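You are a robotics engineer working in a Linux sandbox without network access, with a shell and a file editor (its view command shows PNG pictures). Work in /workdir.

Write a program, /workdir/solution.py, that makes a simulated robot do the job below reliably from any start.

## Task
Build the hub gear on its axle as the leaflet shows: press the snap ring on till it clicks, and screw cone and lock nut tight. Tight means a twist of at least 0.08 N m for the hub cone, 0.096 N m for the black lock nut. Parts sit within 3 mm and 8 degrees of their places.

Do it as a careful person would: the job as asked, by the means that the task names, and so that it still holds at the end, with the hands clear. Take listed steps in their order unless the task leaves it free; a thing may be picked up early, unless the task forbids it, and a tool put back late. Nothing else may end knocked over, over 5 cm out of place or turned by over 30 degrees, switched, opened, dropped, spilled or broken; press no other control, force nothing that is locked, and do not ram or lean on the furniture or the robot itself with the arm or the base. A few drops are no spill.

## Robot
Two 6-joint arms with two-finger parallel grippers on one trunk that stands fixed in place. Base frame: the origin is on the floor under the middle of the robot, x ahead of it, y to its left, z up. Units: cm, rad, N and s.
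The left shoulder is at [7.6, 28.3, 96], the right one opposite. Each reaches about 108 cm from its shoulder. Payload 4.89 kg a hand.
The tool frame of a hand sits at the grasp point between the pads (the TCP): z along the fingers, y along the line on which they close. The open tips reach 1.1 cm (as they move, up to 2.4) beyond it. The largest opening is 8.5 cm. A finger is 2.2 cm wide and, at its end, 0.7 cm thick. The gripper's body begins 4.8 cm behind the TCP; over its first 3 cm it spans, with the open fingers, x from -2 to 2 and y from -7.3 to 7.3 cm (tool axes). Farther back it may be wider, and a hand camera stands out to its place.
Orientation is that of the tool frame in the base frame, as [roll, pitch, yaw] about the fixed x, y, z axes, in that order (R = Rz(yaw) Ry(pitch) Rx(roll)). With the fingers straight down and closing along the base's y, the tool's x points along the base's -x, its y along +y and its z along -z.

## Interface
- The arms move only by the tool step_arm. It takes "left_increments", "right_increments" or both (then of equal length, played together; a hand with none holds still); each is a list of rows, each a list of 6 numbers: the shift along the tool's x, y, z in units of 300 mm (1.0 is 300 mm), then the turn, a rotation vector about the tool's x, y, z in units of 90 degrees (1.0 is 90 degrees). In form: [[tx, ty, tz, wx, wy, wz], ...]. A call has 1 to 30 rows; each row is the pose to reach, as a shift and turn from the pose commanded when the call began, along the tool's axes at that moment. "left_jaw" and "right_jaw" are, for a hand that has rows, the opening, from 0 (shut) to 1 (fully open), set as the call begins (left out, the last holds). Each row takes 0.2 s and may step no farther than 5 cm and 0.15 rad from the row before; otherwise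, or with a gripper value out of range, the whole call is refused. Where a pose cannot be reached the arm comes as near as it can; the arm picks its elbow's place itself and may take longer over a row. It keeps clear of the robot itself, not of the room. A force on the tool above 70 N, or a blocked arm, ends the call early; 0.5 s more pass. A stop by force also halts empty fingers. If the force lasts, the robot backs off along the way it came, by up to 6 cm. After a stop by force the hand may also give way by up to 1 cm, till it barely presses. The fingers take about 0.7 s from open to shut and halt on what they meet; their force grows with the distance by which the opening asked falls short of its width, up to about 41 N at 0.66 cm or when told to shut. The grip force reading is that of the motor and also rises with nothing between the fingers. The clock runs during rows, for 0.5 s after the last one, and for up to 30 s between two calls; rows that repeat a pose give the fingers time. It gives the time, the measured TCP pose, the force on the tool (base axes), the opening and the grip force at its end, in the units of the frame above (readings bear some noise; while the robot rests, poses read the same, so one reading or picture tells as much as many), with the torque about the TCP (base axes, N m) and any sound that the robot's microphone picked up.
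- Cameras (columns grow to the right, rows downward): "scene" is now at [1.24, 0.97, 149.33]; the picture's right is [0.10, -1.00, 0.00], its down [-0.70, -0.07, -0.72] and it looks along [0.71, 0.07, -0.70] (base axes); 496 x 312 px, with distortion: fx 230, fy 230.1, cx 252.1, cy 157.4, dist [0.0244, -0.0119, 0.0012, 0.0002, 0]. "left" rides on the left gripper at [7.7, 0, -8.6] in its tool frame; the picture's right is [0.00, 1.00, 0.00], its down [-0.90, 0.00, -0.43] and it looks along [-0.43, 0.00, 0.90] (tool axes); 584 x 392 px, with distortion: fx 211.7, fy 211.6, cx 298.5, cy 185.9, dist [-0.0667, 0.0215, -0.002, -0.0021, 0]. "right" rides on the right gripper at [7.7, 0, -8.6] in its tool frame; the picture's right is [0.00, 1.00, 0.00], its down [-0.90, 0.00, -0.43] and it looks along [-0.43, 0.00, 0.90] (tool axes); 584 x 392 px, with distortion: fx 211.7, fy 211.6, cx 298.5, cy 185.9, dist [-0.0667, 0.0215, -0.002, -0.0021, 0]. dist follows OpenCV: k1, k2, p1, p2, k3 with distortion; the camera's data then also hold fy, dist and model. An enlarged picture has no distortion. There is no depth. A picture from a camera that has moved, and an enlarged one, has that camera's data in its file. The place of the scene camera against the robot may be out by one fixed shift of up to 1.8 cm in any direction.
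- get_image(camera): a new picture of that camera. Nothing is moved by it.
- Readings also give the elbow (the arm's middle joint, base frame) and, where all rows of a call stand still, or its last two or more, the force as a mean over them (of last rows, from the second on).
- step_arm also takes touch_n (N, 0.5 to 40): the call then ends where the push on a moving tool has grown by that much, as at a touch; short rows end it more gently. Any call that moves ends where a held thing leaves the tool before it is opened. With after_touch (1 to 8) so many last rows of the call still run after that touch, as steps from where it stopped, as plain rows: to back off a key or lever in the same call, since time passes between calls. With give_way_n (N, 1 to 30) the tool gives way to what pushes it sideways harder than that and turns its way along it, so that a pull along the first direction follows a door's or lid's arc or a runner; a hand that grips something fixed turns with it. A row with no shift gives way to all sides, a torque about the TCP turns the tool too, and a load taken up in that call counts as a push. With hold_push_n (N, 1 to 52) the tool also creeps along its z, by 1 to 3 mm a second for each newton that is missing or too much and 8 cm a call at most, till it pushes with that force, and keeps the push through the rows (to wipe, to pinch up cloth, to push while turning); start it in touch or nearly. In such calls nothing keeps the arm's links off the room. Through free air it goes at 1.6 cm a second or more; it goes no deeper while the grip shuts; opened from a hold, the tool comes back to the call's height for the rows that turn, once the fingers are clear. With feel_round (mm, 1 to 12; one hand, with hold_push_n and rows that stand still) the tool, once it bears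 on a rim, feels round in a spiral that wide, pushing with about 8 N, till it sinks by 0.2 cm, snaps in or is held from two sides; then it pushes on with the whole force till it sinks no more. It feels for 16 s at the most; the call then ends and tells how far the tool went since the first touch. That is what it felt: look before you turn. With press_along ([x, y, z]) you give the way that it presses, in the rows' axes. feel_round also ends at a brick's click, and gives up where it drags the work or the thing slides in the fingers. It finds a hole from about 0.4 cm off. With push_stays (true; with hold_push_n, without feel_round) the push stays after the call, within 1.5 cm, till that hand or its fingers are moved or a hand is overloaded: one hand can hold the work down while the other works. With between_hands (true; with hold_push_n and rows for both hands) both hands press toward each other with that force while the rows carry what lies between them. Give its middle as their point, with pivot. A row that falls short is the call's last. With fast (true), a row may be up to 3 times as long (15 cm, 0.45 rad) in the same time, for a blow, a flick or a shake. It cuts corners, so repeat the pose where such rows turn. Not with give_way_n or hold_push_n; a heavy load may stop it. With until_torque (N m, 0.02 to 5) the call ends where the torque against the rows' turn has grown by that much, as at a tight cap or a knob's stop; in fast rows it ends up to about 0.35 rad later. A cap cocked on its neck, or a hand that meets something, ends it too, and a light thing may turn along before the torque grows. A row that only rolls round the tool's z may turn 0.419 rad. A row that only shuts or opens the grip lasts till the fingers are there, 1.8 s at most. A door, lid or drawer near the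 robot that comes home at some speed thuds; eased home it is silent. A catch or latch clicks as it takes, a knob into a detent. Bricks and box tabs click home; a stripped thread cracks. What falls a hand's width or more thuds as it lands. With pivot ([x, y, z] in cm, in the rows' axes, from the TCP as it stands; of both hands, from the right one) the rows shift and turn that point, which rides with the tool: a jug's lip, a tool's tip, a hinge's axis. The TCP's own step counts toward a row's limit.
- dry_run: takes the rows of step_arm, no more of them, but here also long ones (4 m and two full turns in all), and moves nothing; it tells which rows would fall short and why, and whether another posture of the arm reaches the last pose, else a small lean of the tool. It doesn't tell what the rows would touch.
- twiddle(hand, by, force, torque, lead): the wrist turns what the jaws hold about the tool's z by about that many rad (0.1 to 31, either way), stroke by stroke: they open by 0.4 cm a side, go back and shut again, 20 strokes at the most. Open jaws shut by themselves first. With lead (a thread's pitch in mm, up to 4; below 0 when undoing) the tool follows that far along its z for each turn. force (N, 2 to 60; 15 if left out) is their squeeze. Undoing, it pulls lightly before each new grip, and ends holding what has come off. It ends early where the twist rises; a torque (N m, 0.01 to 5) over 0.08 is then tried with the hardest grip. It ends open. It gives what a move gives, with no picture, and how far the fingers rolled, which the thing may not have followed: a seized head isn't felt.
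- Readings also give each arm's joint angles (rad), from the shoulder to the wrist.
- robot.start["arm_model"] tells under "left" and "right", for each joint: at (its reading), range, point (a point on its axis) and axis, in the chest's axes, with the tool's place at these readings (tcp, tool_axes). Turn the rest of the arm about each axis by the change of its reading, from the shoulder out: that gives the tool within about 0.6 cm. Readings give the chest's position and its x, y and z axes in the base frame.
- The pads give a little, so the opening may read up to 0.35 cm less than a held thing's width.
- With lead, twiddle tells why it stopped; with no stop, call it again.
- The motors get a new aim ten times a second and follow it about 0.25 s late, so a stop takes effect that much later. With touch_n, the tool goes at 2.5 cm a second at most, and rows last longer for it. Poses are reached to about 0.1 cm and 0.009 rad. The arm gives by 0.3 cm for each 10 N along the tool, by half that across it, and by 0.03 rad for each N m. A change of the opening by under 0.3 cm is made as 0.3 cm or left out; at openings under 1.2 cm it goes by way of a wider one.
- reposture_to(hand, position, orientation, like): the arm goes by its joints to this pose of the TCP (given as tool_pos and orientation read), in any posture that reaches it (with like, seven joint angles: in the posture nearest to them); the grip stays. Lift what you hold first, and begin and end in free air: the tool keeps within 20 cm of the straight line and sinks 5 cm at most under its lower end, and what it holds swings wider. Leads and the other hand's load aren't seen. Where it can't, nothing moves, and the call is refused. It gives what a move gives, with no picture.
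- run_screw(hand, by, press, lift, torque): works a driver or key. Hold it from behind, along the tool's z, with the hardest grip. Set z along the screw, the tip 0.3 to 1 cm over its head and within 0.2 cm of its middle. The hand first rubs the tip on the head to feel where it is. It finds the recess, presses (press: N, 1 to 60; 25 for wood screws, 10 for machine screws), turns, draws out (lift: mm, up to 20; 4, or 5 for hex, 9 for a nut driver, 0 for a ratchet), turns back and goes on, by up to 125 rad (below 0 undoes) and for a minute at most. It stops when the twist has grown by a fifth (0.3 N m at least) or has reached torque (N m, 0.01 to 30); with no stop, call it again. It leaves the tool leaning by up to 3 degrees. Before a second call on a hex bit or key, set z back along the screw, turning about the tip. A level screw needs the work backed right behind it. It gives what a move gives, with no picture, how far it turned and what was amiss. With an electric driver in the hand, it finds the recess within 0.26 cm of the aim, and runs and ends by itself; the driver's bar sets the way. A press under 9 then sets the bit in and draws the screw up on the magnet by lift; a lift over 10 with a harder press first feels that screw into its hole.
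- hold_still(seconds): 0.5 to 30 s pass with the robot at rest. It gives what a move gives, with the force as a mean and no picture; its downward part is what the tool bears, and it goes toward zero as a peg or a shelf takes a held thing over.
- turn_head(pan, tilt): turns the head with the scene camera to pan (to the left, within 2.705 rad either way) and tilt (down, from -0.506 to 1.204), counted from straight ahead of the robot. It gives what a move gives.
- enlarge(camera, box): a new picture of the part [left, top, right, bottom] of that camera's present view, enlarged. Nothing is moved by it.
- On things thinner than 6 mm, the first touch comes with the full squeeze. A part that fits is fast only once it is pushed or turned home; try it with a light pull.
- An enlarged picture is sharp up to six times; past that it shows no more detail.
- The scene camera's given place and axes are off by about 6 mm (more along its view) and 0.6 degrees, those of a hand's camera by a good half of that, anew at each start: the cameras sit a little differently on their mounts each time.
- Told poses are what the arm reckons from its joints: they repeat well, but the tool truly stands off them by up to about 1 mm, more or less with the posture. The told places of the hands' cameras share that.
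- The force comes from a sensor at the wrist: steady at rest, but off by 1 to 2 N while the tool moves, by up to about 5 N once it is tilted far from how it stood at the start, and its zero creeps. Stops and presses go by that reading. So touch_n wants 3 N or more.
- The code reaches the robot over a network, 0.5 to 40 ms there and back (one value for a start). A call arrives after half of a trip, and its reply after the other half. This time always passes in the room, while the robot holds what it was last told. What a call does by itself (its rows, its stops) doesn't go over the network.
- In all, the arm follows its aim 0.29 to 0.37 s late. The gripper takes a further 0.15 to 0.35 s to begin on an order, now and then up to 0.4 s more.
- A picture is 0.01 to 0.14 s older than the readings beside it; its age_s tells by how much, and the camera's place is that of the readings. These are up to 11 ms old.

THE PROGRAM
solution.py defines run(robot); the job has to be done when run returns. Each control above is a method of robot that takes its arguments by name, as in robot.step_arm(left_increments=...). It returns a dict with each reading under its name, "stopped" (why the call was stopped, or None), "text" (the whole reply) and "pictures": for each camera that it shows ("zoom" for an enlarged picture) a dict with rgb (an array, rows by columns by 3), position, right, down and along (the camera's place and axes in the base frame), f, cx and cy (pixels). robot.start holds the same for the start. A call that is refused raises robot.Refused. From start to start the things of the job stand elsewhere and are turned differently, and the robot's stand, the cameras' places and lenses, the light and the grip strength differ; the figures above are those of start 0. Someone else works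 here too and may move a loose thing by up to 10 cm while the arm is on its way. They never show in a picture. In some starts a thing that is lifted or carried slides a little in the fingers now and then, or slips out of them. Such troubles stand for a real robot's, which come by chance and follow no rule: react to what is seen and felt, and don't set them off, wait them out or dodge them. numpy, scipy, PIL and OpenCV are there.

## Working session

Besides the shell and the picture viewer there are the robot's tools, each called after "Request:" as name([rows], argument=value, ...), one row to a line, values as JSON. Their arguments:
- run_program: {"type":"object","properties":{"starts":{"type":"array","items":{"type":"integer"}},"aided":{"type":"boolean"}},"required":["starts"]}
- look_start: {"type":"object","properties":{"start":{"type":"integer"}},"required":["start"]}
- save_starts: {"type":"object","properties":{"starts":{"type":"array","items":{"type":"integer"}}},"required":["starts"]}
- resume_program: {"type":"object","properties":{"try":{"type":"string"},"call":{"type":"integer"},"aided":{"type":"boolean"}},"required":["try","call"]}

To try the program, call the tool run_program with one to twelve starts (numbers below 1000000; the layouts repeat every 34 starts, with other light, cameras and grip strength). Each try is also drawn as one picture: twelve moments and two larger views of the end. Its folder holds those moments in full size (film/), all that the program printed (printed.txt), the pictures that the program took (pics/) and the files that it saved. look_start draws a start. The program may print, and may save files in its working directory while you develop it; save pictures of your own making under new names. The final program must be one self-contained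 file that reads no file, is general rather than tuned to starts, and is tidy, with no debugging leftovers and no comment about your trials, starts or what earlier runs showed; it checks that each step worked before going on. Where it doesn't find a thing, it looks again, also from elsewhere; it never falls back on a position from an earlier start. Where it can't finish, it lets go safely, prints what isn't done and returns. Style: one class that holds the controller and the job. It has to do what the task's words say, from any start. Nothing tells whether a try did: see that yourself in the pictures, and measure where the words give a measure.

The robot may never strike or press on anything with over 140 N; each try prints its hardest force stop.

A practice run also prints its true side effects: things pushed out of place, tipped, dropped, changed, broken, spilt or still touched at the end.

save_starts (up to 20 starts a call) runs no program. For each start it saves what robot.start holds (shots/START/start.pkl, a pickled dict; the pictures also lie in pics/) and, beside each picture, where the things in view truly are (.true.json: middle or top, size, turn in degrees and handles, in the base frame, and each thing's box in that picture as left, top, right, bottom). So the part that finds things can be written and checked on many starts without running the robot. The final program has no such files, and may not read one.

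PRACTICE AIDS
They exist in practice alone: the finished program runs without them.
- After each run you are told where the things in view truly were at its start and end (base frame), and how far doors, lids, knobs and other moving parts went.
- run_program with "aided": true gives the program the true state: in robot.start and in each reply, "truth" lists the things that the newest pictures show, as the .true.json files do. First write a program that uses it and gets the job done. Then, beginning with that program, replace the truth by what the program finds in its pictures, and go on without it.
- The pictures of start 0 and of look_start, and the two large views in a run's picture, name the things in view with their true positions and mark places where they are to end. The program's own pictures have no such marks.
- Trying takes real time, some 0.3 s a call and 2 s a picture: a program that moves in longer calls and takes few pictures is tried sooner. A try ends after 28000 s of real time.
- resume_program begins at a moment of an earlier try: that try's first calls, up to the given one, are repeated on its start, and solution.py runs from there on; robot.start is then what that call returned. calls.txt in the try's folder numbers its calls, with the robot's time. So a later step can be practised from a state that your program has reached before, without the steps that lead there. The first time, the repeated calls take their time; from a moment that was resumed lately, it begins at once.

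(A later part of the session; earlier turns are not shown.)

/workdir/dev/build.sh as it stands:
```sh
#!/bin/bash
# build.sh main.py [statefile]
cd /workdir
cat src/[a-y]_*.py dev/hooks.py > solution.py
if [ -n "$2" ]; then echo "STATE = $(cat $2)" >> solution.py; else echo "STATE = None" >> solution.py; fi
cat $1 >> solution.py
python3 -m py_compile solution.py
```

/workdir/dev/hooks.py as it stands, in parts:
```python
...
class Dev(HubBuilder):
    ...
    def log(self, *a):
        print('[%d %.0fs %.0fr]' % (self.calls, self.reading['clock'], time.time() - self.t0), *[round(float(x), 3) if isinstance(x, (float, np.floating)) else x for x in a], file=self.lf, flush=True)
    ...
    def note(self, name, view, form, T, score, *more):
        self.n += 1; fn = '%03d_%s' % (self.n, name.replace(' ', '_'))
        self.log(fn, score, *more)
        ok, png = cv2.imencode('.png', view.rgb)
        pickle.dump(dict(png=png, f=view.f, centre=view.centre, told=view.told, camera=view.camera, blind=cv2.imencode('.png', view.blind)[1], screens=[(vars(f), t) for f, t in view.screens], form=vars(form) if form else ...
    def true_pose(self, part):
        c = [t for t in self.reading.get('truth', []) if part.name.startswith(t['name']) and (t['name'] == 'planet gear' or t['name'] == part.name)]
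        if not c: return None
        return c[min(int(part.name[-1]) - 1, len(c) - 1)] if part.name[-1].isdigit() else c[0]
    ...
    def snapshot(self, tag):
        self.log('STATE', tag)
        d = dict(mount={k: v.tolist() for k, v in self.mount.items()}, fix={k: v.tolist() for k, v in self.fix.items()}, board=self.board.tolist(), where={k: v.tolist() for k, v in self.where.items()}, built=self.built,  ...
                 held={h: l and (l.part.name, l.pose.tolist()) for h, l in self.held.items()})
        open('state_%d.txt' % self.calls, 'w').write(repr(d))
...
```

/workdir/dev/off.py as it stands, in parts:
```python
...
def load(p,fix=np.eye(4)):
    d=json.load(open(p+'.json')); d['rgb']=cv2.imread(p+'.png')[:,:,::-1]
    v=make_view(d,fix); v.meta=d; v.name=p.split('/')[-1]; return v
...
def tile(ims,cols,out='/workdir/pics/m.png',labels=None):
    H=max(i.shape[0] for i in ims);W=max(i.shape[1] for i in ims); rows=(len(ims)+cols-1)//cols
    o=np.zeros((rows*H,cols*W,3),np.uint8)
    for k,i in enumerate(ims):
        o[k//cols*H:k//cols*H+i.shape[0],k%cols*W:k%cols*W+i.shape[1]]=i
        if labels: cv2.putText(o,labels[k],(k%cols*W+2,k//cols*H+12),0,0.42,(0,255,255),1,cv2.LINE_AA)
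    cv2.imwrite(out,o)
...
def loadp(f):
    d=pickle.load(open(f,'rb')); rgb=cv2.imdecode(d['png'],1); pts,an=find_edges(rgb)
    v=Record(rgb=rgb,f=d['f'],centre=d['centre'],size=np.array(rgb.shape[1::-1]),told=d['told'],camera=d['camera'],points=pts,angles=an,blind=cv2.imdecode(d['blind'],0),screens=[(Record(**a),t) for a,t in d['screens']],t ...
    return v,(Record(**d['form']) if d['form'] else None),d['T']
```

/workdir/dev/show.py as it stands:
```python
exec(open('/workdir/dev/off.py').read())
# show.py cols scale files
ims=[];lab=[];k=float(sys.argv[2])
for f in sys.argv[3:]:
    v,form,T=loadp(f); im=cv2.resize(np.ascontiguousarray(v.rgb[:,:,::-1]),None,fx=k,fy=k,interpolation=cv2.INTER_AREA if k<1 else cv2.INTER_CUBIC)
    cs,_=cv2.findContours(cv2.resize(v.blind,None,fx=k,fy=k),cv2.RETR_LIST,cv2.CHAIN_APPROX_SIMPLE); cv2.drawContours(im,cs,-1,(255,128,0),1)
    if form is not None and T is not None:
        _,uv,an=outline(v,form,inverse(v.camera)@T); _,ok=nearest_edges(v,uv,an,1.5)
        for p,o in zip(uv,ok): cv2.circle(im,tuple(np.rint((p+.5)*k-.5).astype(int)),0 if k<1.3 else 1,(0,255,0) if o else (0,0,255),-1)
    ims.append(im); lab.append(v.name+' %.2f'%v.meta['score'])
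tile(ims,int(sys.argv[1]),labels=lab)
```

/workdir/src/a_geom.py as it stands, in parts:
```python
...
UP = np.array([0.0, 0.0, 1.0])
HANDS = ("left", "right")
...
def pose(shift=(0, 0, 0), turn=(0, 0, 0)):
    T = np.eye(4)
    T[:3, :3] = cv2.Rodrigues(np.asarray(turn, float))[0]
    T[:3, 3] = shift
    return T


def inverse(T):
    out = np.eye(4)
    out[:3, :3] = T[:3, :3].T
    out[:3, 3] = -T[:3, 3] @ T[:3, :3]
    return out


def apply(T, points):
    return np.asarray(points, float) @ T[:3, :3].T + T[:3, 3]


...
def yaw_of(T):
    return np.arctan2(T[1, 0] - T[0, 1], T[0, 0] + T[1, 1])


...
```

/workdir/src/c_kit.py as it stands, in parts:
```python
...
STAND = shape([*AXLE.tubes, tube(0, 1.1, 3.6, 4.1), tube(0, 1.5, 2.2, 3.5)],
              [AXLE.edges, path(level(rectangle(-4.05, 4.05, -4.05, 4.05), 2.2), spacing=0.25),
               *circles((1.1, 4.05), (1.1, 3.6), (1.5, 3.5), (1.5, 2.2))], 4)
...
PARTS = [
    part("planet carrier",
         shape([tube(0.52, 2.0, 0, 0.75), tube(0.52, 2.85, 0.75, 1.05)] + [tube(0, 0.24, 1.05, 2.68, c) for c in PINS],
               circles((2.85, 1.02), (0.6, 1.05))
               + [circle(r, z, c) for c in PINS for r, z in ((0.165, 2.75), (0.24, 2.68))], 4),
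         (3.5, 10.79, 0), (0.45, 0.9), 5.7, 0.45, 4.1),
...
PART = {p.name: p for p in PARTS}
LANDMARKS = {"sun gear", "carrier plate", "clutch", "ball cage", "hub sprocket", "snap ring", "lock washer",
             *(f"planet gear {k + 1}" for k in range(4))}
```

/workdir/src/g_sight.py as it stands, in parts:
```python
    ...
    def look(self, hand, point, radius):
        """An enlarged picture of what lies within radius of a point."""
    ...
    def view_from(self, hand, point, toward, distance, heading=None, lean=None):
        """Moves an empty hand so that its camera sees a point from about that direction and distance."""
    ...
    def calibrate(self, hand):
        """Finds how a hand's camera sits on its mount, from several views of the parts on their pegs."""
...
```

View /workdir/pics/m.png

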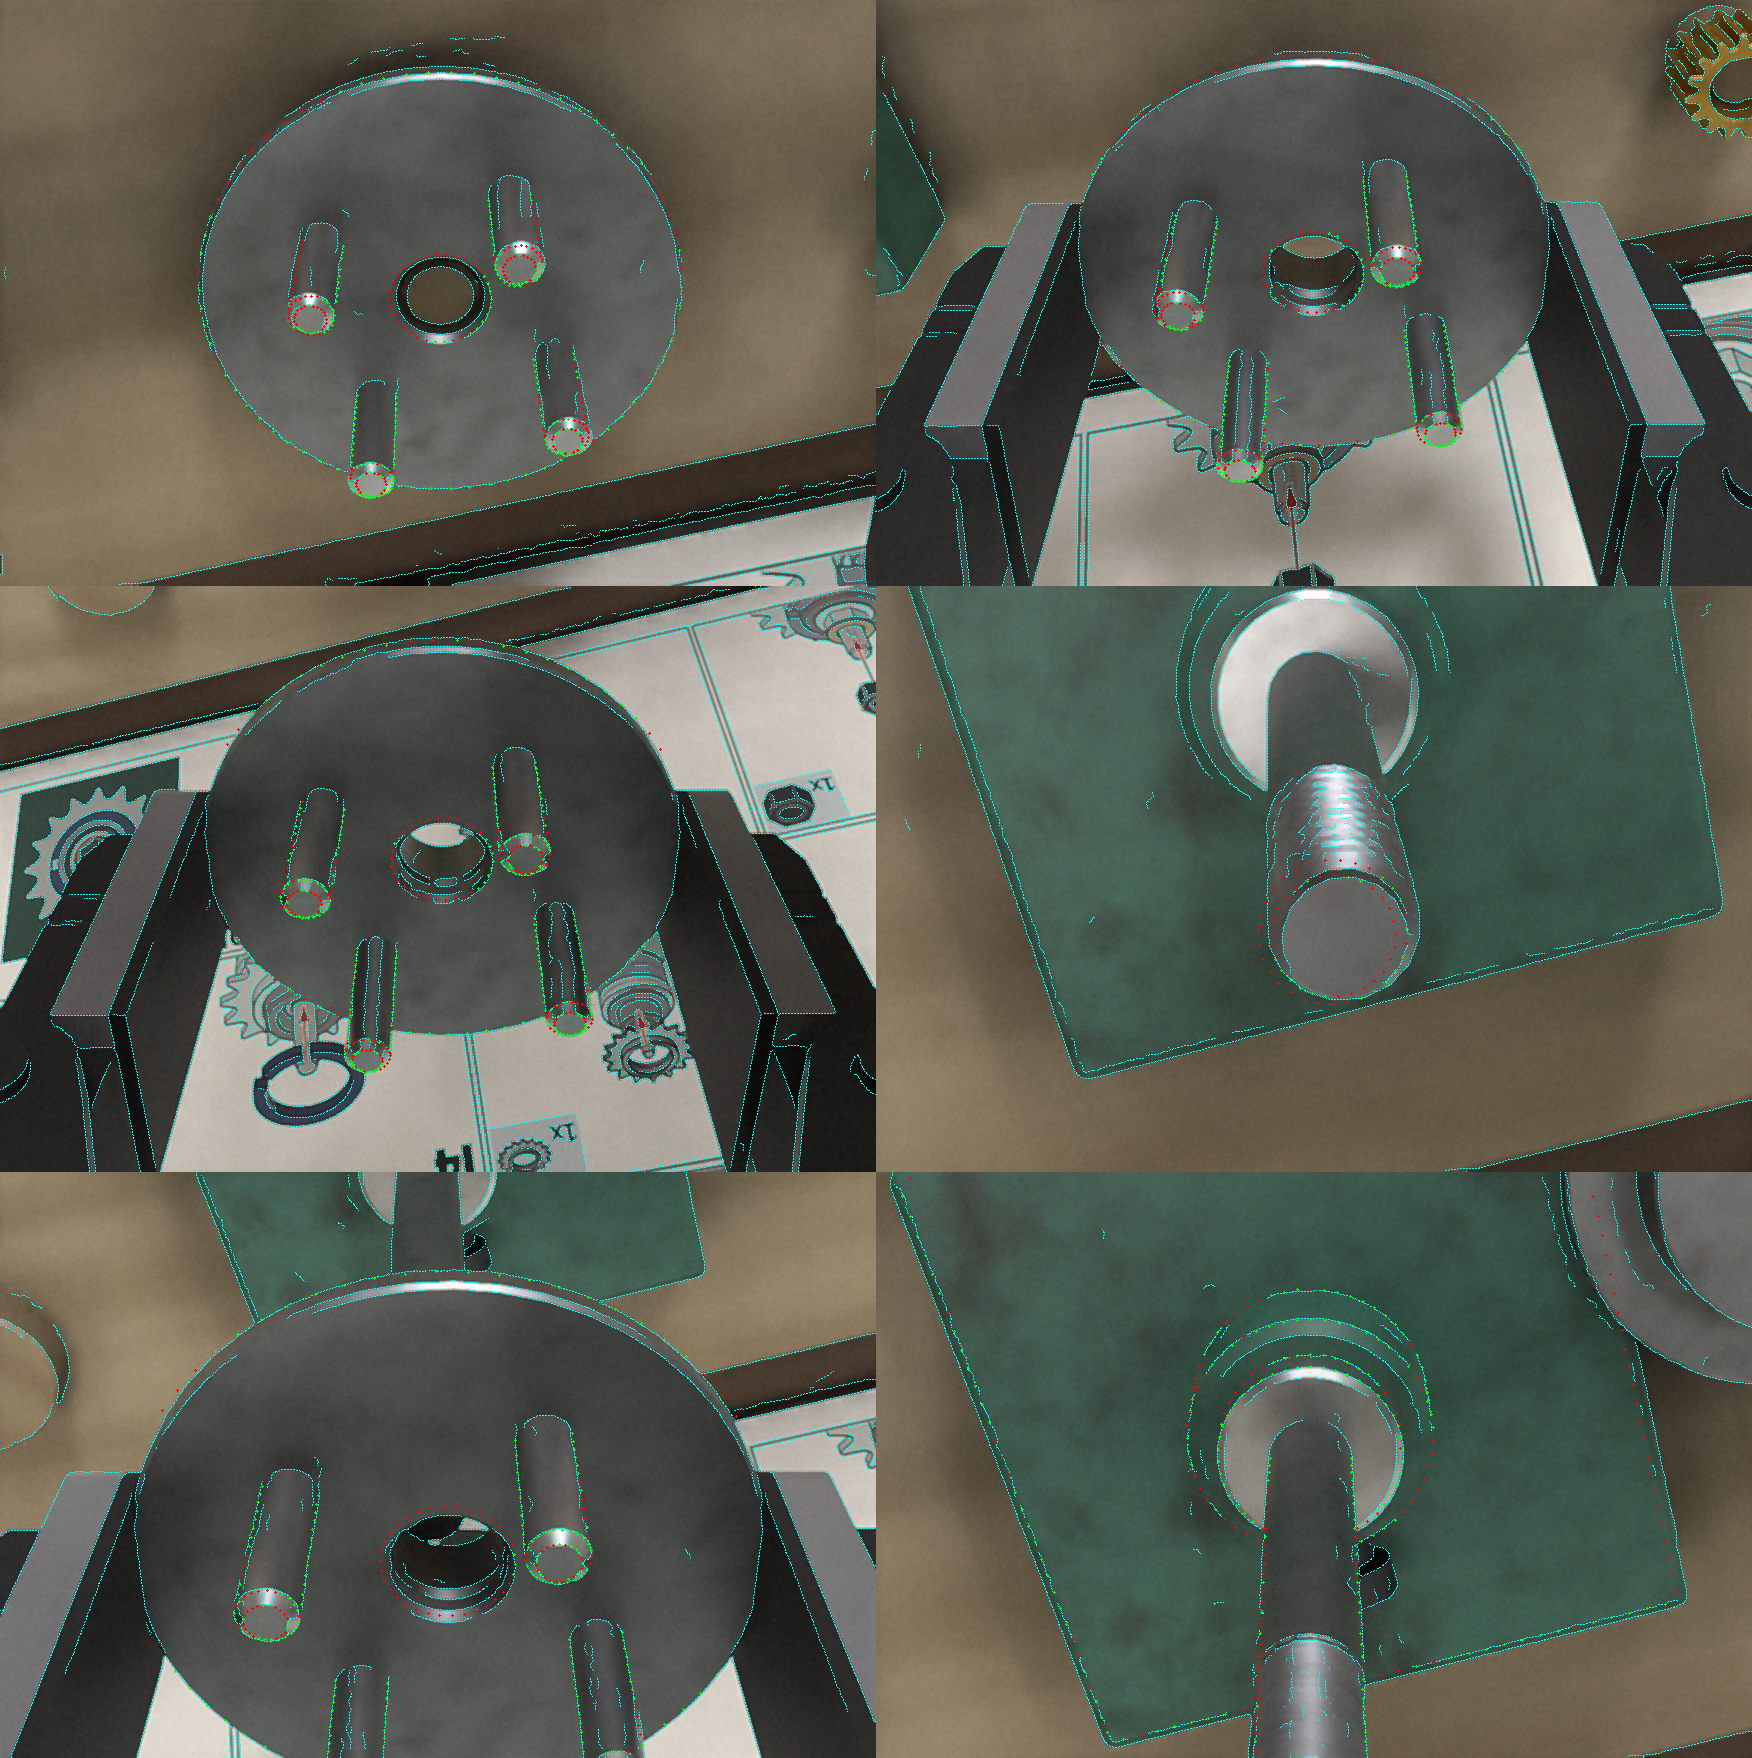

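```bash
cd /workdir && cat dev/g18.py; ls data/geo18 | grep png | tr '\n' ' '; cat dev/prof.py | head -70; python3 - <<'E'
exec(open('dev/off.py').read())
for s in range(20):
    tr={}
    for f in glob.glob(f'shots/{s}/pics/*.true.json'):
        j=json.load(open(f)); j=j if isinstance(j,list) else j.get('things',j)
        for t in j: tr[t['name']]=t
    N=[n for n in tr if n in LANDMARKS]
    A=np.array([PART[n].home[:2,3] for n in N]);Q=np.array([tr[n]['centre'][:2] for n in N])
    a=A-A.mean(0);b=Q-Q.mean(0);th=np.arctan2((a[:,0]*b[:,1]-a[:,1]*b[:,0]).sum(),(a*b).sum())
    B=pose([*Q.mean(0),75.2],UP*th)@pose([*-A.mean(0),0])
    print(s,B[:2,3].round(1),round(np.degrees(th)),' | '.join('%s %s t%s'%(n[-7:],apply(inverse(B),tr[n]['centre']).round(1),tr[n].get('tilt')) for n in ('planet carrier','gear ring','clutch spring','ball ring','driver') if n in tr))
print(tr['clutch spring'])
E
```

```text
exec(open('/workdir/dev/off.py').read())
import pickle
sys.path.insert(0,'/workdir/dev'); import lay
D='/workdir/data/geo18/'
o,th,Rb=lay.frame(18,lay.ref); th+=np.radians(.27)
W=lambda x,y,z:np.r_[o+Rb@[x,y],z]
fx=pickle.load(open('/workdir/data/fix18.pkl','rb'))
L=lambda n:load(D+n,pose(fx['L'][:3],fx['L'][3:])); R=lambda n:load(D+n,pose(fx['R'][:3],fx['R'][3:]))
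F=lambda p:pose(p,[0,0,th])
axle_a.png axle_b.png axle_c.png axle_d.png axle_e.png axle_w.png ball_cage_a.png ball_cage_b.png ball_cage_c.png ball_ring_a.png ball_ring_b.png ball_ring_c.png cal0.png cal1.png cal2.png cal3.png cal4.png cal5.png cal6.png cal7.png calz0.png calz1.png calz2.png calz3.png calz4.png calz5.png calz6.png calz7.png carrier_plate_a.png carrier_plate_b.png carrier_plate_c.png clutch_a.png clutch_b.png clutch_c.png clutch_spring_a.png clutch_spring_b.png clutch_spring_c.png conepeg_a.png conepeg_b.png conepeg_c.png driver_a.png driver_b.png driver_c.png film.png gear_ring_a.png gear_ring_b.png gear_ring_c.png grip.png gripz.png hub_sprocket_a.png hub_sprocket_b.png hub_sprocket_c.png lock_washer_a.png lock_washer_b.png lock_washer_c.png nut_a.png nut_b.png nut_c.png over.png planet_carrier_a.png planet_carrier_b.png planet_carrier_c.png planet_gear_a.png planet_gear_b.png planet_gear_c.png snap_ring_a.png snap_ring_b.png snap_ring_c.png spring_collar_a.png spring_collar_b.png spring_collar_c.png sun_gear_a.png sun_gear_b.png sun_gear_c.png exec(open('/workdir/dev/off.py').read())
import pickle
sys.path.insert(0,'/workdir/dev'); import lay
D='/workdir/data/geo18/'
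o,th,Rb=lay.frame(18,lay.ref)
W=lambda x,y,z:np.r_[o+Rb@[x,y],z]
S=lambda tubes,cs:shape(tubes,[circle(*c) for c in cs])
parts={
'gear_ring':('L',W(6.48,24.42,75.2),S([tube(2.4,2.85,0,2.2)],[(2.85,2.15),(2.85,0),(2.42,2.1)])),
'spring_collar':('L',W(-3.867,26.677,76.0),S([tube(.45,.78,0,.4)],[(.78,.36),(.47,.3)])),
'sun_gear':('L',W(7.885,15.421,75.6),S([tube(.45,.6,0,1,smooth=False)],[(.46,1)])),
'clutch':('L',W(.472,15.688,75.8),S([tube(.45,.85,0,.9)],[(.85,.85),(.58,.9)])),
'planet_gear':('L',W(-6.556,21.365,75.6),S([tube(.23,.6,0,1,smooth=False)],[(.245,1)])),
'carrier_plate':('L',W(-.099,8.372,76.0),S([tube(.45,2.2,0,.3),tube(.45,.8,.3,.9)],[(2.2,.3),(.8,.85)])),
'planet_carrier':('L',np.array([64.3,0,75.2]),S([tube(.5,2.85,.7,1)],[(2.85,1),(.58,1)])),
'clutch_spring':('L',np.array([91.9,25.2,74]),S([tube(.5,.7,0,1.4)],[(.7,1.35),(.52,1.35)])),
'ball_ring':('R',W(6.98,-12.09,75.2),S([tube(1.7,2.9,.4,.85),tube(2.4,2.9,.85,1.35)],[(2.9,1.3),(1.7,.8)])),
'hub_sprocket':('R',W(-3.212,-13.322,75.7),S([tube(1.6,2.1,0,.9)],[(2.1,.85),(1.66,.8)])),
'ball_cage':('R',W(7.31,-20.897,76.0),S([tube(1.8,2.35,.15,.35)],[(2.35,.3),(1.8,.3)])),
'lock_washer':('R',W(-7.588,-24.639,76.1),S([tube(.47,.98,0,.2)],[(.98,.16),(.58,.2)])),
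'driver':('R',np.array([82.4,-30.1,75.2]),S([tube(.9,2.5,.4,.7),tube(.9,1.6,.7,2.3)],[(2.5,.66),(1.6,2.2),(1.1,2.3)])),
'snap_ring':('R',W(-1.3,-22.5,76.0),S([tube(1.6,2.1,0,.4)],[(2.1,.4),(1.62,.4)])),
'nut':('R',W(-6.7,-30.1,75.6),S([tube(.47,.7,0,.8,smooth=False)],[(.52,.8)])),
}
fix={'L':pickle.load(open('/workdir/data/fixL18.pkl','rb')),'R':np.zeros(6)}
V={k:[load(D+k+'_'+n) for n in 'abc'] for k in parts}
def align(k,span):
    h,X,form=parts[k]; out=[]
    for v in V[k]:
        v.camera=v.told@pose(fix[h][:3],fix[h][3:])
        r=slide(v,form,pose(X),span,cell=1 if span<15 else 2)
        m,T=settle([v],form,r[0][1],[1,1,0,0,0,0]); out.append((v,T,m))
    return out
for it in range(3):
  for h in 'LR':
    obs=[(v,parts[k][1]+[0,0,parts[k][2].height*.8],project(v,apply(T,[0,0,parts[k][2].height*.8]))) for k in parts if parts[k][0]==h and k not in('nut','snap_ring','clutch_spring') for v,T,m in align(k,40 if it==0 else 12) if m>.35]
    def res(x):
        o=[]
        for v,X,uv in obs:
            q=apply(inverse(v.told@pose(x[:3],x[3:6])),X); o+=list((pixels(v,q)-uv)*q[2]/v.f)
        return np.array(o)
    r=least_squares(res,fix[h],loss='cauchy',f_scale=.04); fix[h]=r.x; print(h,r.x,len(obs),np.median(np.abs(r.fun)))
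pickle.dump(fix,open('/workdir/data/fix18.pkl','wb'))
ims=[]
for k in parts:
    h,X,form=parts[k]; al=align(k,12 if k not in('nut','snap_ring') else 30); print(k,[((T[:3,3]-X)[:2].round(2).tolist(),round(float(m),2)) for v,T,m in al])
    rs=np.arange(.15,form.radius+.3,.01); zs=np.arange(-.25,form.height+.25,.01); im=np.zeros((len(zs),len(rs),3))
    an=np.arange(72)*np.pi/36
    for c,(v,T,m) in enumerate(al):
        for i,z in enumerate(zs):
            p=np.stack([rs[:,None]*np.cos(an),rs[:,None]*np.sin(an),np.full((len(rs),72),z)],-1).reshape(-1,3)
            t=np.tile(np.c_[-np.sin(an),np.cos(an),0*an],(len(rs),1))
            uv=project(v,apply(T,p)); d=project(v,apply(T,p+.01*t))-uv
            im[i,:,c]=nearest_edges(v,uv,np.arctan2(d[:,0],-d[:,1]),1.2)[1].reshape(len(rs),72).mean(1)
    g=cv2.resize((255*np.clip(im*1.7,0,1)**1.5).astype(np.uint8)[::-1,:,::-1],(600,330))
    for r in np.arange(.2,rs[-1],.2):
        u=int((r-rs[0]+.005)/(len(rs)*.01)*600); g[::6,u]=140; cv2.putText(g,'%.1f'%r,(u-10,326),0,.38,(255,255,255))
    for z in np.arange(0,zs[-1],.2):
        u=int(329-(z-zs[0]+.005)/(len(zs)*.01)*330); g[u,::6]=140; cv2.putText(g,'%.1f'%z,(0,u+4),0,.38,(255,255,255))
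    ims.append(g)
tile(ims,3,labels=list(parts))
0 [85.8  2.3] 0 carrier [-9.9  2.3  1.4] t0 | ar ring [-1.9 29.4  1.1] t0 |  spring [-15.9  25.7  -0.5] t0 | ll ring [  3.2 -10.4   0.7] t0 | driver [  9.4 -30.9   0.5] t23
1 [84.  -6.5] -10 carrier [ 3.5 10.8  1.4] t0 | ar ring [ 9.3 27.1  0.7] t17 |  spring [-8.1  1.9  0.7] t0 | ll ring [  3.2 -10.4   0.7] t0 | driver [  8.7 -29.9   0.7] t32
2 [82.8 10.4] 9 carrier [ 3.5 10.8  1.4] t0 | ar ring [ 7.2 28.8  1.1] t0 |  spring [-0.7 21.   0.7] t0 | ll ring [  3.2 -10.4   0.7] t0 | driver [  9.3 -26.7   0.5] t24
3 [86.8  9.2] 5 carrier [11.7 26.   0.2] t0 | ar ring [-0.2 31.   1.1] t0 |  spring [-11.4   2.9   0.7] t0 | ll ring [  3.1 -10.4   0.7] t0 | driver [ 11.4 -31.2   0. ] t0
4 [74.3 22.3] 11 carrier [10.6 26.3  0.2] t0 | ar ring [-0.6 32.1  1. ] t25 |  spring [-13.1  26.3   0.7] t0 | ll ring [ 3.4 10.1  0.7] t0 | driver [  7.  -26.7   1.1] t0
5 [80.  17.8] 6 carrier [ 3.5 10.8  1.4] t0 | ar ring [10.  26.1  0.6] t14 |  spring [-0.7 29.3  0.7] t0 | ll ring [-13.2   1.7   0.7] t0 | driver [  3.1 -27.6   1.1] t0
6 [90.6 16.1] 5 carrier [ 3.5 10.8  1.4] t0 | ar ring [ 2.8 26.1  1.1] t0 |  spring [ 8.5 26.8 -0.5] t90 | ll ring [  3.2 -10.4   0.7] t0 | driver [  6.9 -29.6   1.1] t0
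7 [ 84.4 -21.2] -13 carrier [11.3 27.1  0.2] t0 | ar ring [-1.5 29.3  1.1] t0 |  spring [-14.6  18.4  -0.5] t0 | ll ring [  3.2 -10.4   0.7] t0 | driver [  3.2 -27.6   1.1] t0
8 [ 82.8 -16.2] -8 carrier [ 3.6 10.8  1.4] t0 | ar ring [ 8.9 26.5  0.8] t20 |  spring [ 1.8 22.9  0.7] t0 | ll ring [-12.2  -1.2   0.7] t0 | driver [ 10.7 -30.7   0. ] t0
9 [88.8 12.5] 3 carrier [ 3.5 10.8  1.4] t0 | ar ring [ 9.  26.2  0.7] t18 |  spring [-5.4 32.5 -0.5] t0 | ll ring [-11.2  -1.7   0.7] t0 | driver [ 10.3 -29.8   0. ] t0
10 [85.2  9.7] 5 carrier [ 3.5 10.7  1.4] t0 | ar ring [ 9.7 27.1  0.6] t15 |  spring [-10.2  32.7  -0.5] t0 | ll ring [ 11.7 -30.3  -0.5] t0 | driver [  3.2 -27.6   1.1] t0
11 [76.6 -7.4] -5 carrier [ 3.5 10.8  1.4] t0 | ar ring [ 2.9 26.1  1.1] t0 |  spring [-4.6 32.5 -0.5] t0 | ll ring [-10.   -3.5   0.7] t0 | driver [  6.4 -29.7   1.1] t0
12 [ 75.1 -13.7] -13 carrier [ 3.5 10.8  1.4] t0 | ar ring [11.6 29.7 -0.1] t0 |  spring [-9.8 32.4 -0.5] t0 | ll ring [  3.2 -10.4   0.7] t0 | driver [  8.6 -30.6   0.7] t34
13 [82.  17.9] 6 carrier [-10.   -0.8   1.4] t0 | ar ring [10.7 29.9 -0.1] t0 |  spring [-7.4 15.6  0.7] t0 | ll ring [  3.1 -10.4   0.7] t0 | driver [ -0.  -29.1   1.1] t0
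14 [92.7 13.4] 6 carrier [ 3.5 10.8  1.4] t0 | ar ring [10.7 31.  -0.1] t0 |  spring [-13.   11.9   0.7] t0 | ll ring [-11.8  -0.1   0.7] t0 | driver [ 10.9 -29.1   0. ] t0
15 [80.7  7.3] -1 carrier [ 3.5 10.8  1.4] t0 | ar ring [ 2.8 26.1  1.1] t0 |  spring [ 9.  24.  -0.5] t0 | ll ring [-11.2  -2.3   0.7] t0 | driver [  8.5 -27.6   0.8] t35
16 [78.5 14.6] 10 carrier [-9.6  1.8  1.4] t0 | ar ring [ 3.3 11.1  1.1] t0 |  spring [-14.6  10.4  -0.5] t0 | ll ring [  3.2 -10.4   0.7] t0 | driver [  3.2 -27.6   1.1] t0
17 [81.5  2.5] 4 carrier [-1.8 26.6  1.5] t3 | ar ring [ 8.4 27.3  0.9] t23 |  spring [-11.7  27.7   0.7] t0 | ll ring [ 12.  -28.2  -0.5] t0 | driver [ -1.2 -29.5   1.1] t0
18 [77.7 -1.4] -6 carrier [-13.5   0.1   1.4] t0 | ar ring [ 2.9 26.1  1.1] t0 |  spring [11.5 27.9 -0.5] t0 | ll ring [  3.1 -10.4   0.7] t0 | driver [  7.4 -28.1   1.1] t0
19 [78.2  9.5] 5 carrier [11.8 29.1  0.2] t0 | ar ring [ 2.8 26.1  1.1] t0 |  spring [-10.7   0.6   0.7] t0 | ll ring [  3.2 -10.4   0.7] t0 | driver [ 10.6 -26.6   0. ] t0
{'name': 'clutch spring', 'centre': [67.5, 9.2, 75.9], 'size': [1.4, 1.4, 1.4], 'yaw': -173.0, 'tilt': 0, 'foot_top_z': [75.2, 76.6], 'box': [196, 188, 204, 197]}
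```

```bash
cd /workdir && cat >> dev/hooks.py <<'E'
    def true_board(self):
        s = self
        A = np.array([p.home[:2, 3] for p in PARTS if p.name in LANDMARKS and s.true_pose(p)]); Q = np.array([s.true_pose(p)['centre'][:2] for p in PARTS if p.name in LANDMARKS and s.true_pose(p)])
        a = A - A.mean(0); b = Q - Q.mean(0); th = np.arctan2((a[:, 0] * b[:, 1] - a[:, 1] * b[:, 0]).sum(), (a * b).sum())
        return pose([*Q.mean(0), 75.2], UP * th) @ pose([*-A.mean(0), 0])
E
cat > dev/exp2.py <<'E'

def run(robot):
    s = Dev(robot)
    s.board = s.true_board()
    first = {p.name: s.true_pose(p) for p in PARTS}
    try:
        for h in HANDS[::-1]:
            s.calibrate(h)
            side = np.sign(s.arm[h].base[1])
            for p in PARTS:
                t = first[p.name]
                s.where[p.name] = s.board @ p.home if p.name in LANDMARKS or not t else pose([*t['centre'][:2], t['foot_top_z'][0]], UP * np.radians(t['yaw'] + 90))
            for y in (28, 14, 0)[:2 + (side > 0)]:
                for x in (-11.5, -1.5, 8.5):
                    P = apply(s.board, [x, y * side, 0])
                    s.view_from(h, P, UP, 24, yaw_of(s.board))
                    s.note('survey', s.look(h, P, 7), None, None, 0)
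            for name in [p.name for p in PARTS if p.name not in ('hub cone', 'planet gear 1', 'planet gear 2', 'planet gear 4')] + ['stand']:
                form, T = (STAND, s.board) if name == 'stand' else (PART[name].form, s.where[name])
                if name != 'stand' and apply(inverse(s.board), T[:3, 3])[1] * side < 0: continue
                for d in ((0, 0, 1), (-.6, 0, 1), (-.3, .55, 1), (-.8, -.8, 1)):
                    P = apply(T, UP * form.height * (.5 if name != 'stand' else .9))
                    try: s.view_from(h, P, d, 12)
                    except RuntimeError as e: s.log(e); continue
                    s.note(name, s.look(h, P, form.radius + .5 if name != 'stand' else 2), form, T, 0)
                    if name == 'stand':
                        s.note(name, s.look(h, apply(T, UP * 3.5), 3), form, T, 0)
                        s.note(name, s.look(h, apply(T, UP * 7), 7), form, T, 0)
        s.snapshot('end')
    except Exception:
        s.log(traceback.format_exc())
E
dev/build.sh dev/exp2.py
```

```text
(no output)
```

Request:
run_program(starts=[11], aided=true)

```text
start 11: the program ran to its end; ended at 377 s after 213 calls; force stops 0; side effects: none; picture: runs/006_start11/film.png
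truly, at the start (base frame, cm): planet carrier middle [81.1, 3.1, 76.6], turned -95.0 degrees; sun gear middle [82.3, 9.3, 76.1], turned -95.0 degrees; planet gear middle [67.2, 1.6, 76.1], turned -95.0 degrees; planet gear middle [67.6, 6.6, 76.1], turned -95.0 degrees; planet gear middle [68.1, 11.6, 76.1], turned -95.0 degrees; planet gear middle [68.5, 16.6, 76.1], turned -95.0 degrees; carrier plate middle [73.7, 3.0, 76.4], turned -95.0 degrees; gear ring middle [81.8, 18.4, 76.3], turned -95.0 degrees; clutch middle [75.0, 10.2, 76.2], turned -95.0 degrees; clutch spring middle [74.9, 25.4, 74.7], turned 24.0 degrees; spring collar middle [71.7, 21.6, 76.2], turned -95.0 degrees; ball ring middle [66.4, -10.0, 75.9], turned 171.0 degrees; ball cage middle [78.4, -26.8, 76.3], turned -95.0 degrees; driver middle [80.4, -37.5, 76.3], turned -83.0 degrees; hub sprocket middle [68.6, -18.3, 76.1], turned -95.0 degrees; lock washer middle [63.2, -29.2, 76.2], turned -95.0 degrees
truly, at the end (base frame, cm): planet carrier middle [81.1, 3.1, 76.6], turned -95.0 degrees; sun gear middle [82.3, 9.3, 76.1], turned -95.0 degrees; planet gear middle [67.2, 1.6, 76.1], turned -95.0 degrees; planet gear middle [67.6, 6.6, 76.1], turned -95.0 degrees; planet gear middle [68.1, 11.6, 76.1], turned -95.0 degrees; planet gear middle [68.5, 16.6, 76.1], turned -95.0 degrees; carrier plate middle [73.7, 3.0, 76.4], turned -95.0 degrees; gear ring middle [81.8, 18.4, 76.3], turned -95.0 degrees; clutch middle [75.0, 10.2, 76.2], turned -95.0 degrees; clutch spring middle [74.9, 25.4, 74.7], turned 24.0 degrees; spring collar middle [71.7, 21.6, 76.2], turned -95.0 degrees; ball ring middle [66.4, -10.0, 75.9], turned 171.0 degrees; ball cage middle [78.4, -26.8, 76.3],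 turned -95.0 degrees; driver middle [80.4, -37.5, 76.3], turned -83.0 degrees; hub sprocket middle [68.6, -18.3, 76.1], turned -95.0 degrees; lock washer middle [63.2, -29.2, 76.2], turned -95.0 degrees
```

```bash
cd /workdir && grep -v -E '\] [0-9]{3}_' runs/006_start11/log.txt; mkdir -p data/geo11 && cp runs/006_start11/*.pkl runs/006_start11/state* data/geo11/; python3 dev/show.py 3 0.8 data/geo11/*survey.pkl; du -sh runs; df -h . | tail -1
```

```text
[13 26s 17r] calibrated right [-0.235  0.224 -0.41  -0.005 -0.001  0.001 -0.086  0.035 -0.006  0.002] 24 [0.701 0.773 0.736 0.743 0.723 0.77 ]
[112 200s 137r] calibrated left [-0.127 -0.308  0.761 -0.006 -0.001  0.009  0.06  -0.049 -0.062 -0.008] 35 [0.763 0.817 0.703 0.8   0.704 0.792]
[213 377s 257r] STATE end
146M	runs
/dev/vda        252G  1.7G   80G   2% /
```

View /workdir/pics/m.png

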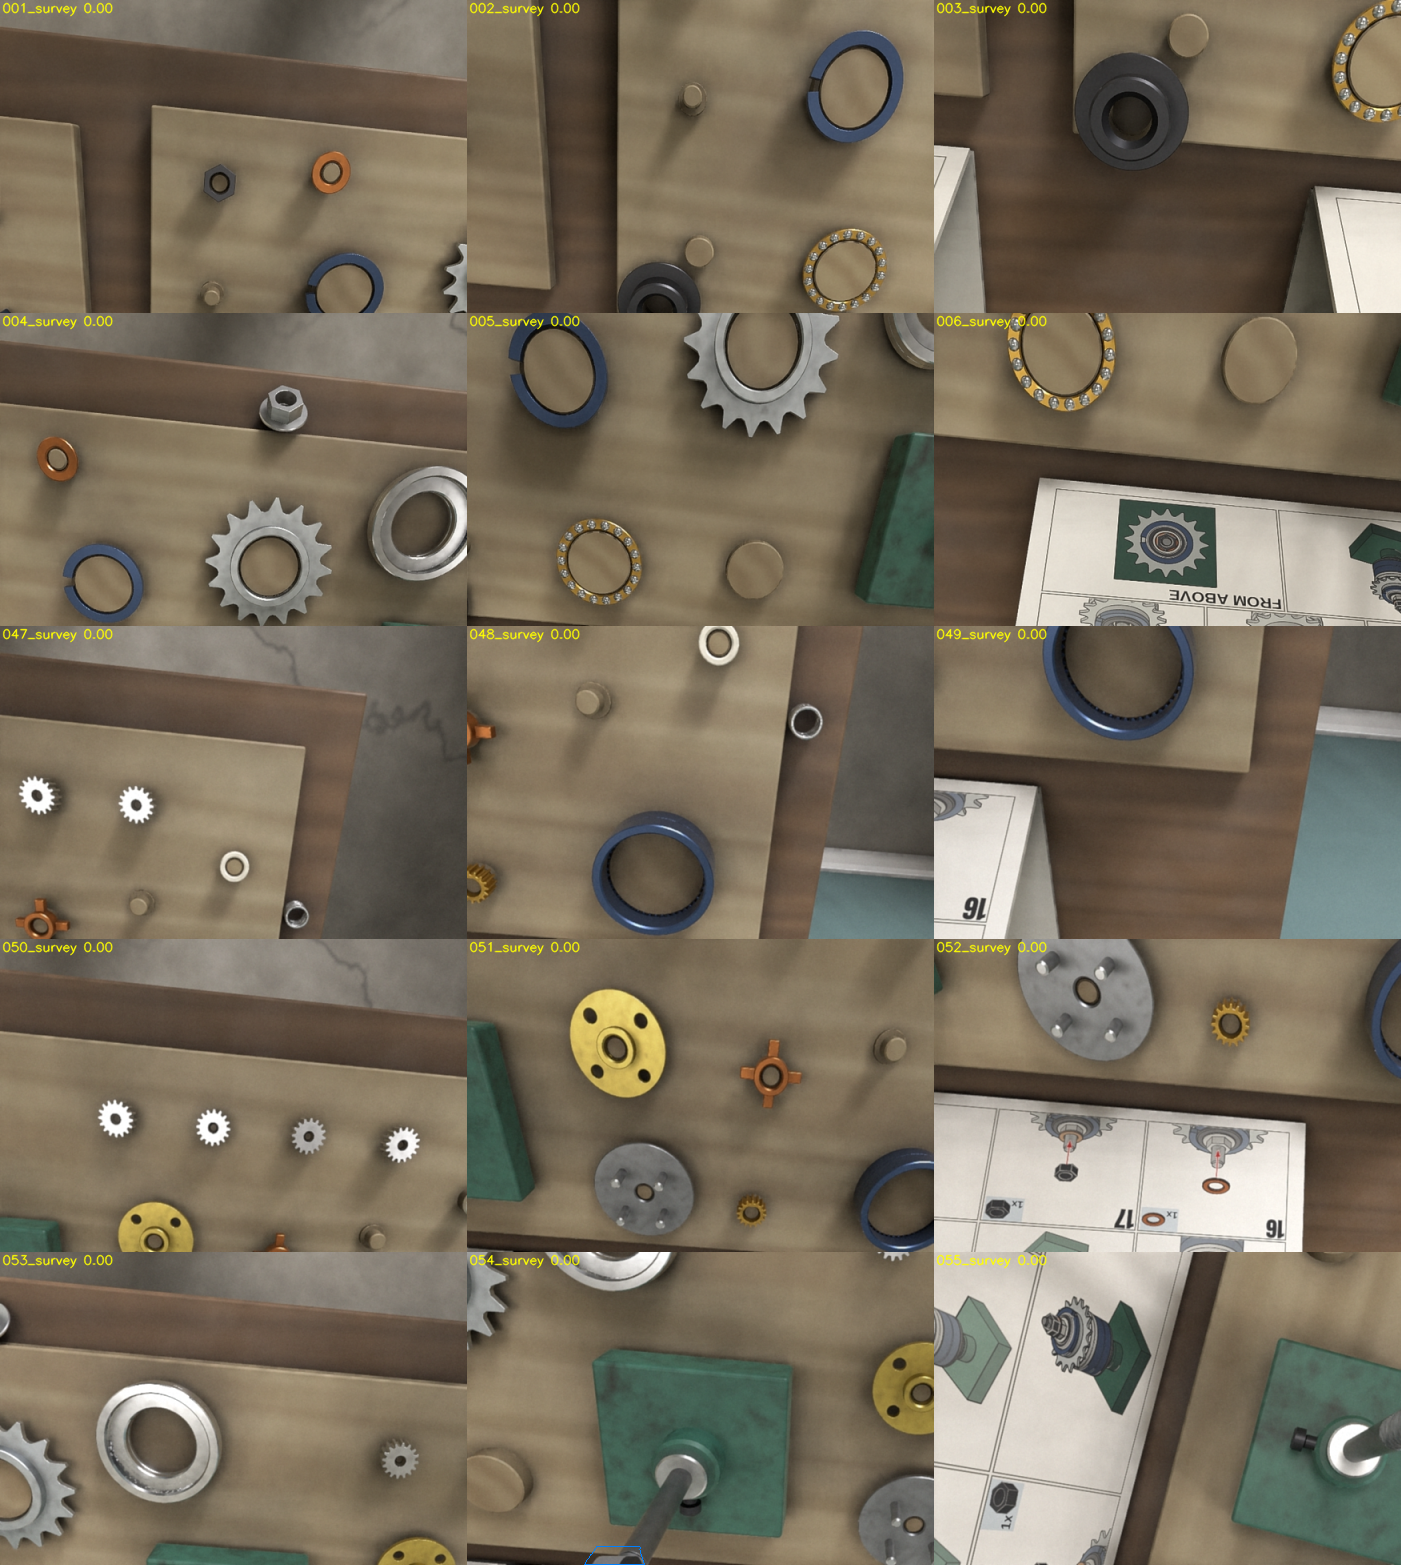

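```bash
cd /workdir && cat > dev/t.py <<'E'
exec(open('dev/off.py').read())
ims=[];lab=[]
names=sys.argv[1].split(',')
for n in names:
    fs=sorted(glob.glob(f'data/geo11/*_{n}.pkl'))
    for f in [fs[i] for i in (0,1,3)]:
        v,form,T=loadp(f); ims.append((255*(np.ascontiguousarray(v.rgb[:,:,::-1])/255.)**.7).astype(np.uint8)[:,72:512]); lab.append(v.name)
tile([cv2.resize(i,None,fx=.72,fy=.72,interpolation=cv2.INTER_AREA) for i in ims],6,labels=lab)
E
python3 dev/t.py planet_carrier,gear_ring,clutch,clutch_spring,ball_ring,ball_cage,driver,hub_sprocket,snap_ring,lock_nut,lock_washer,spring_collar
```

```text
(no output)
```

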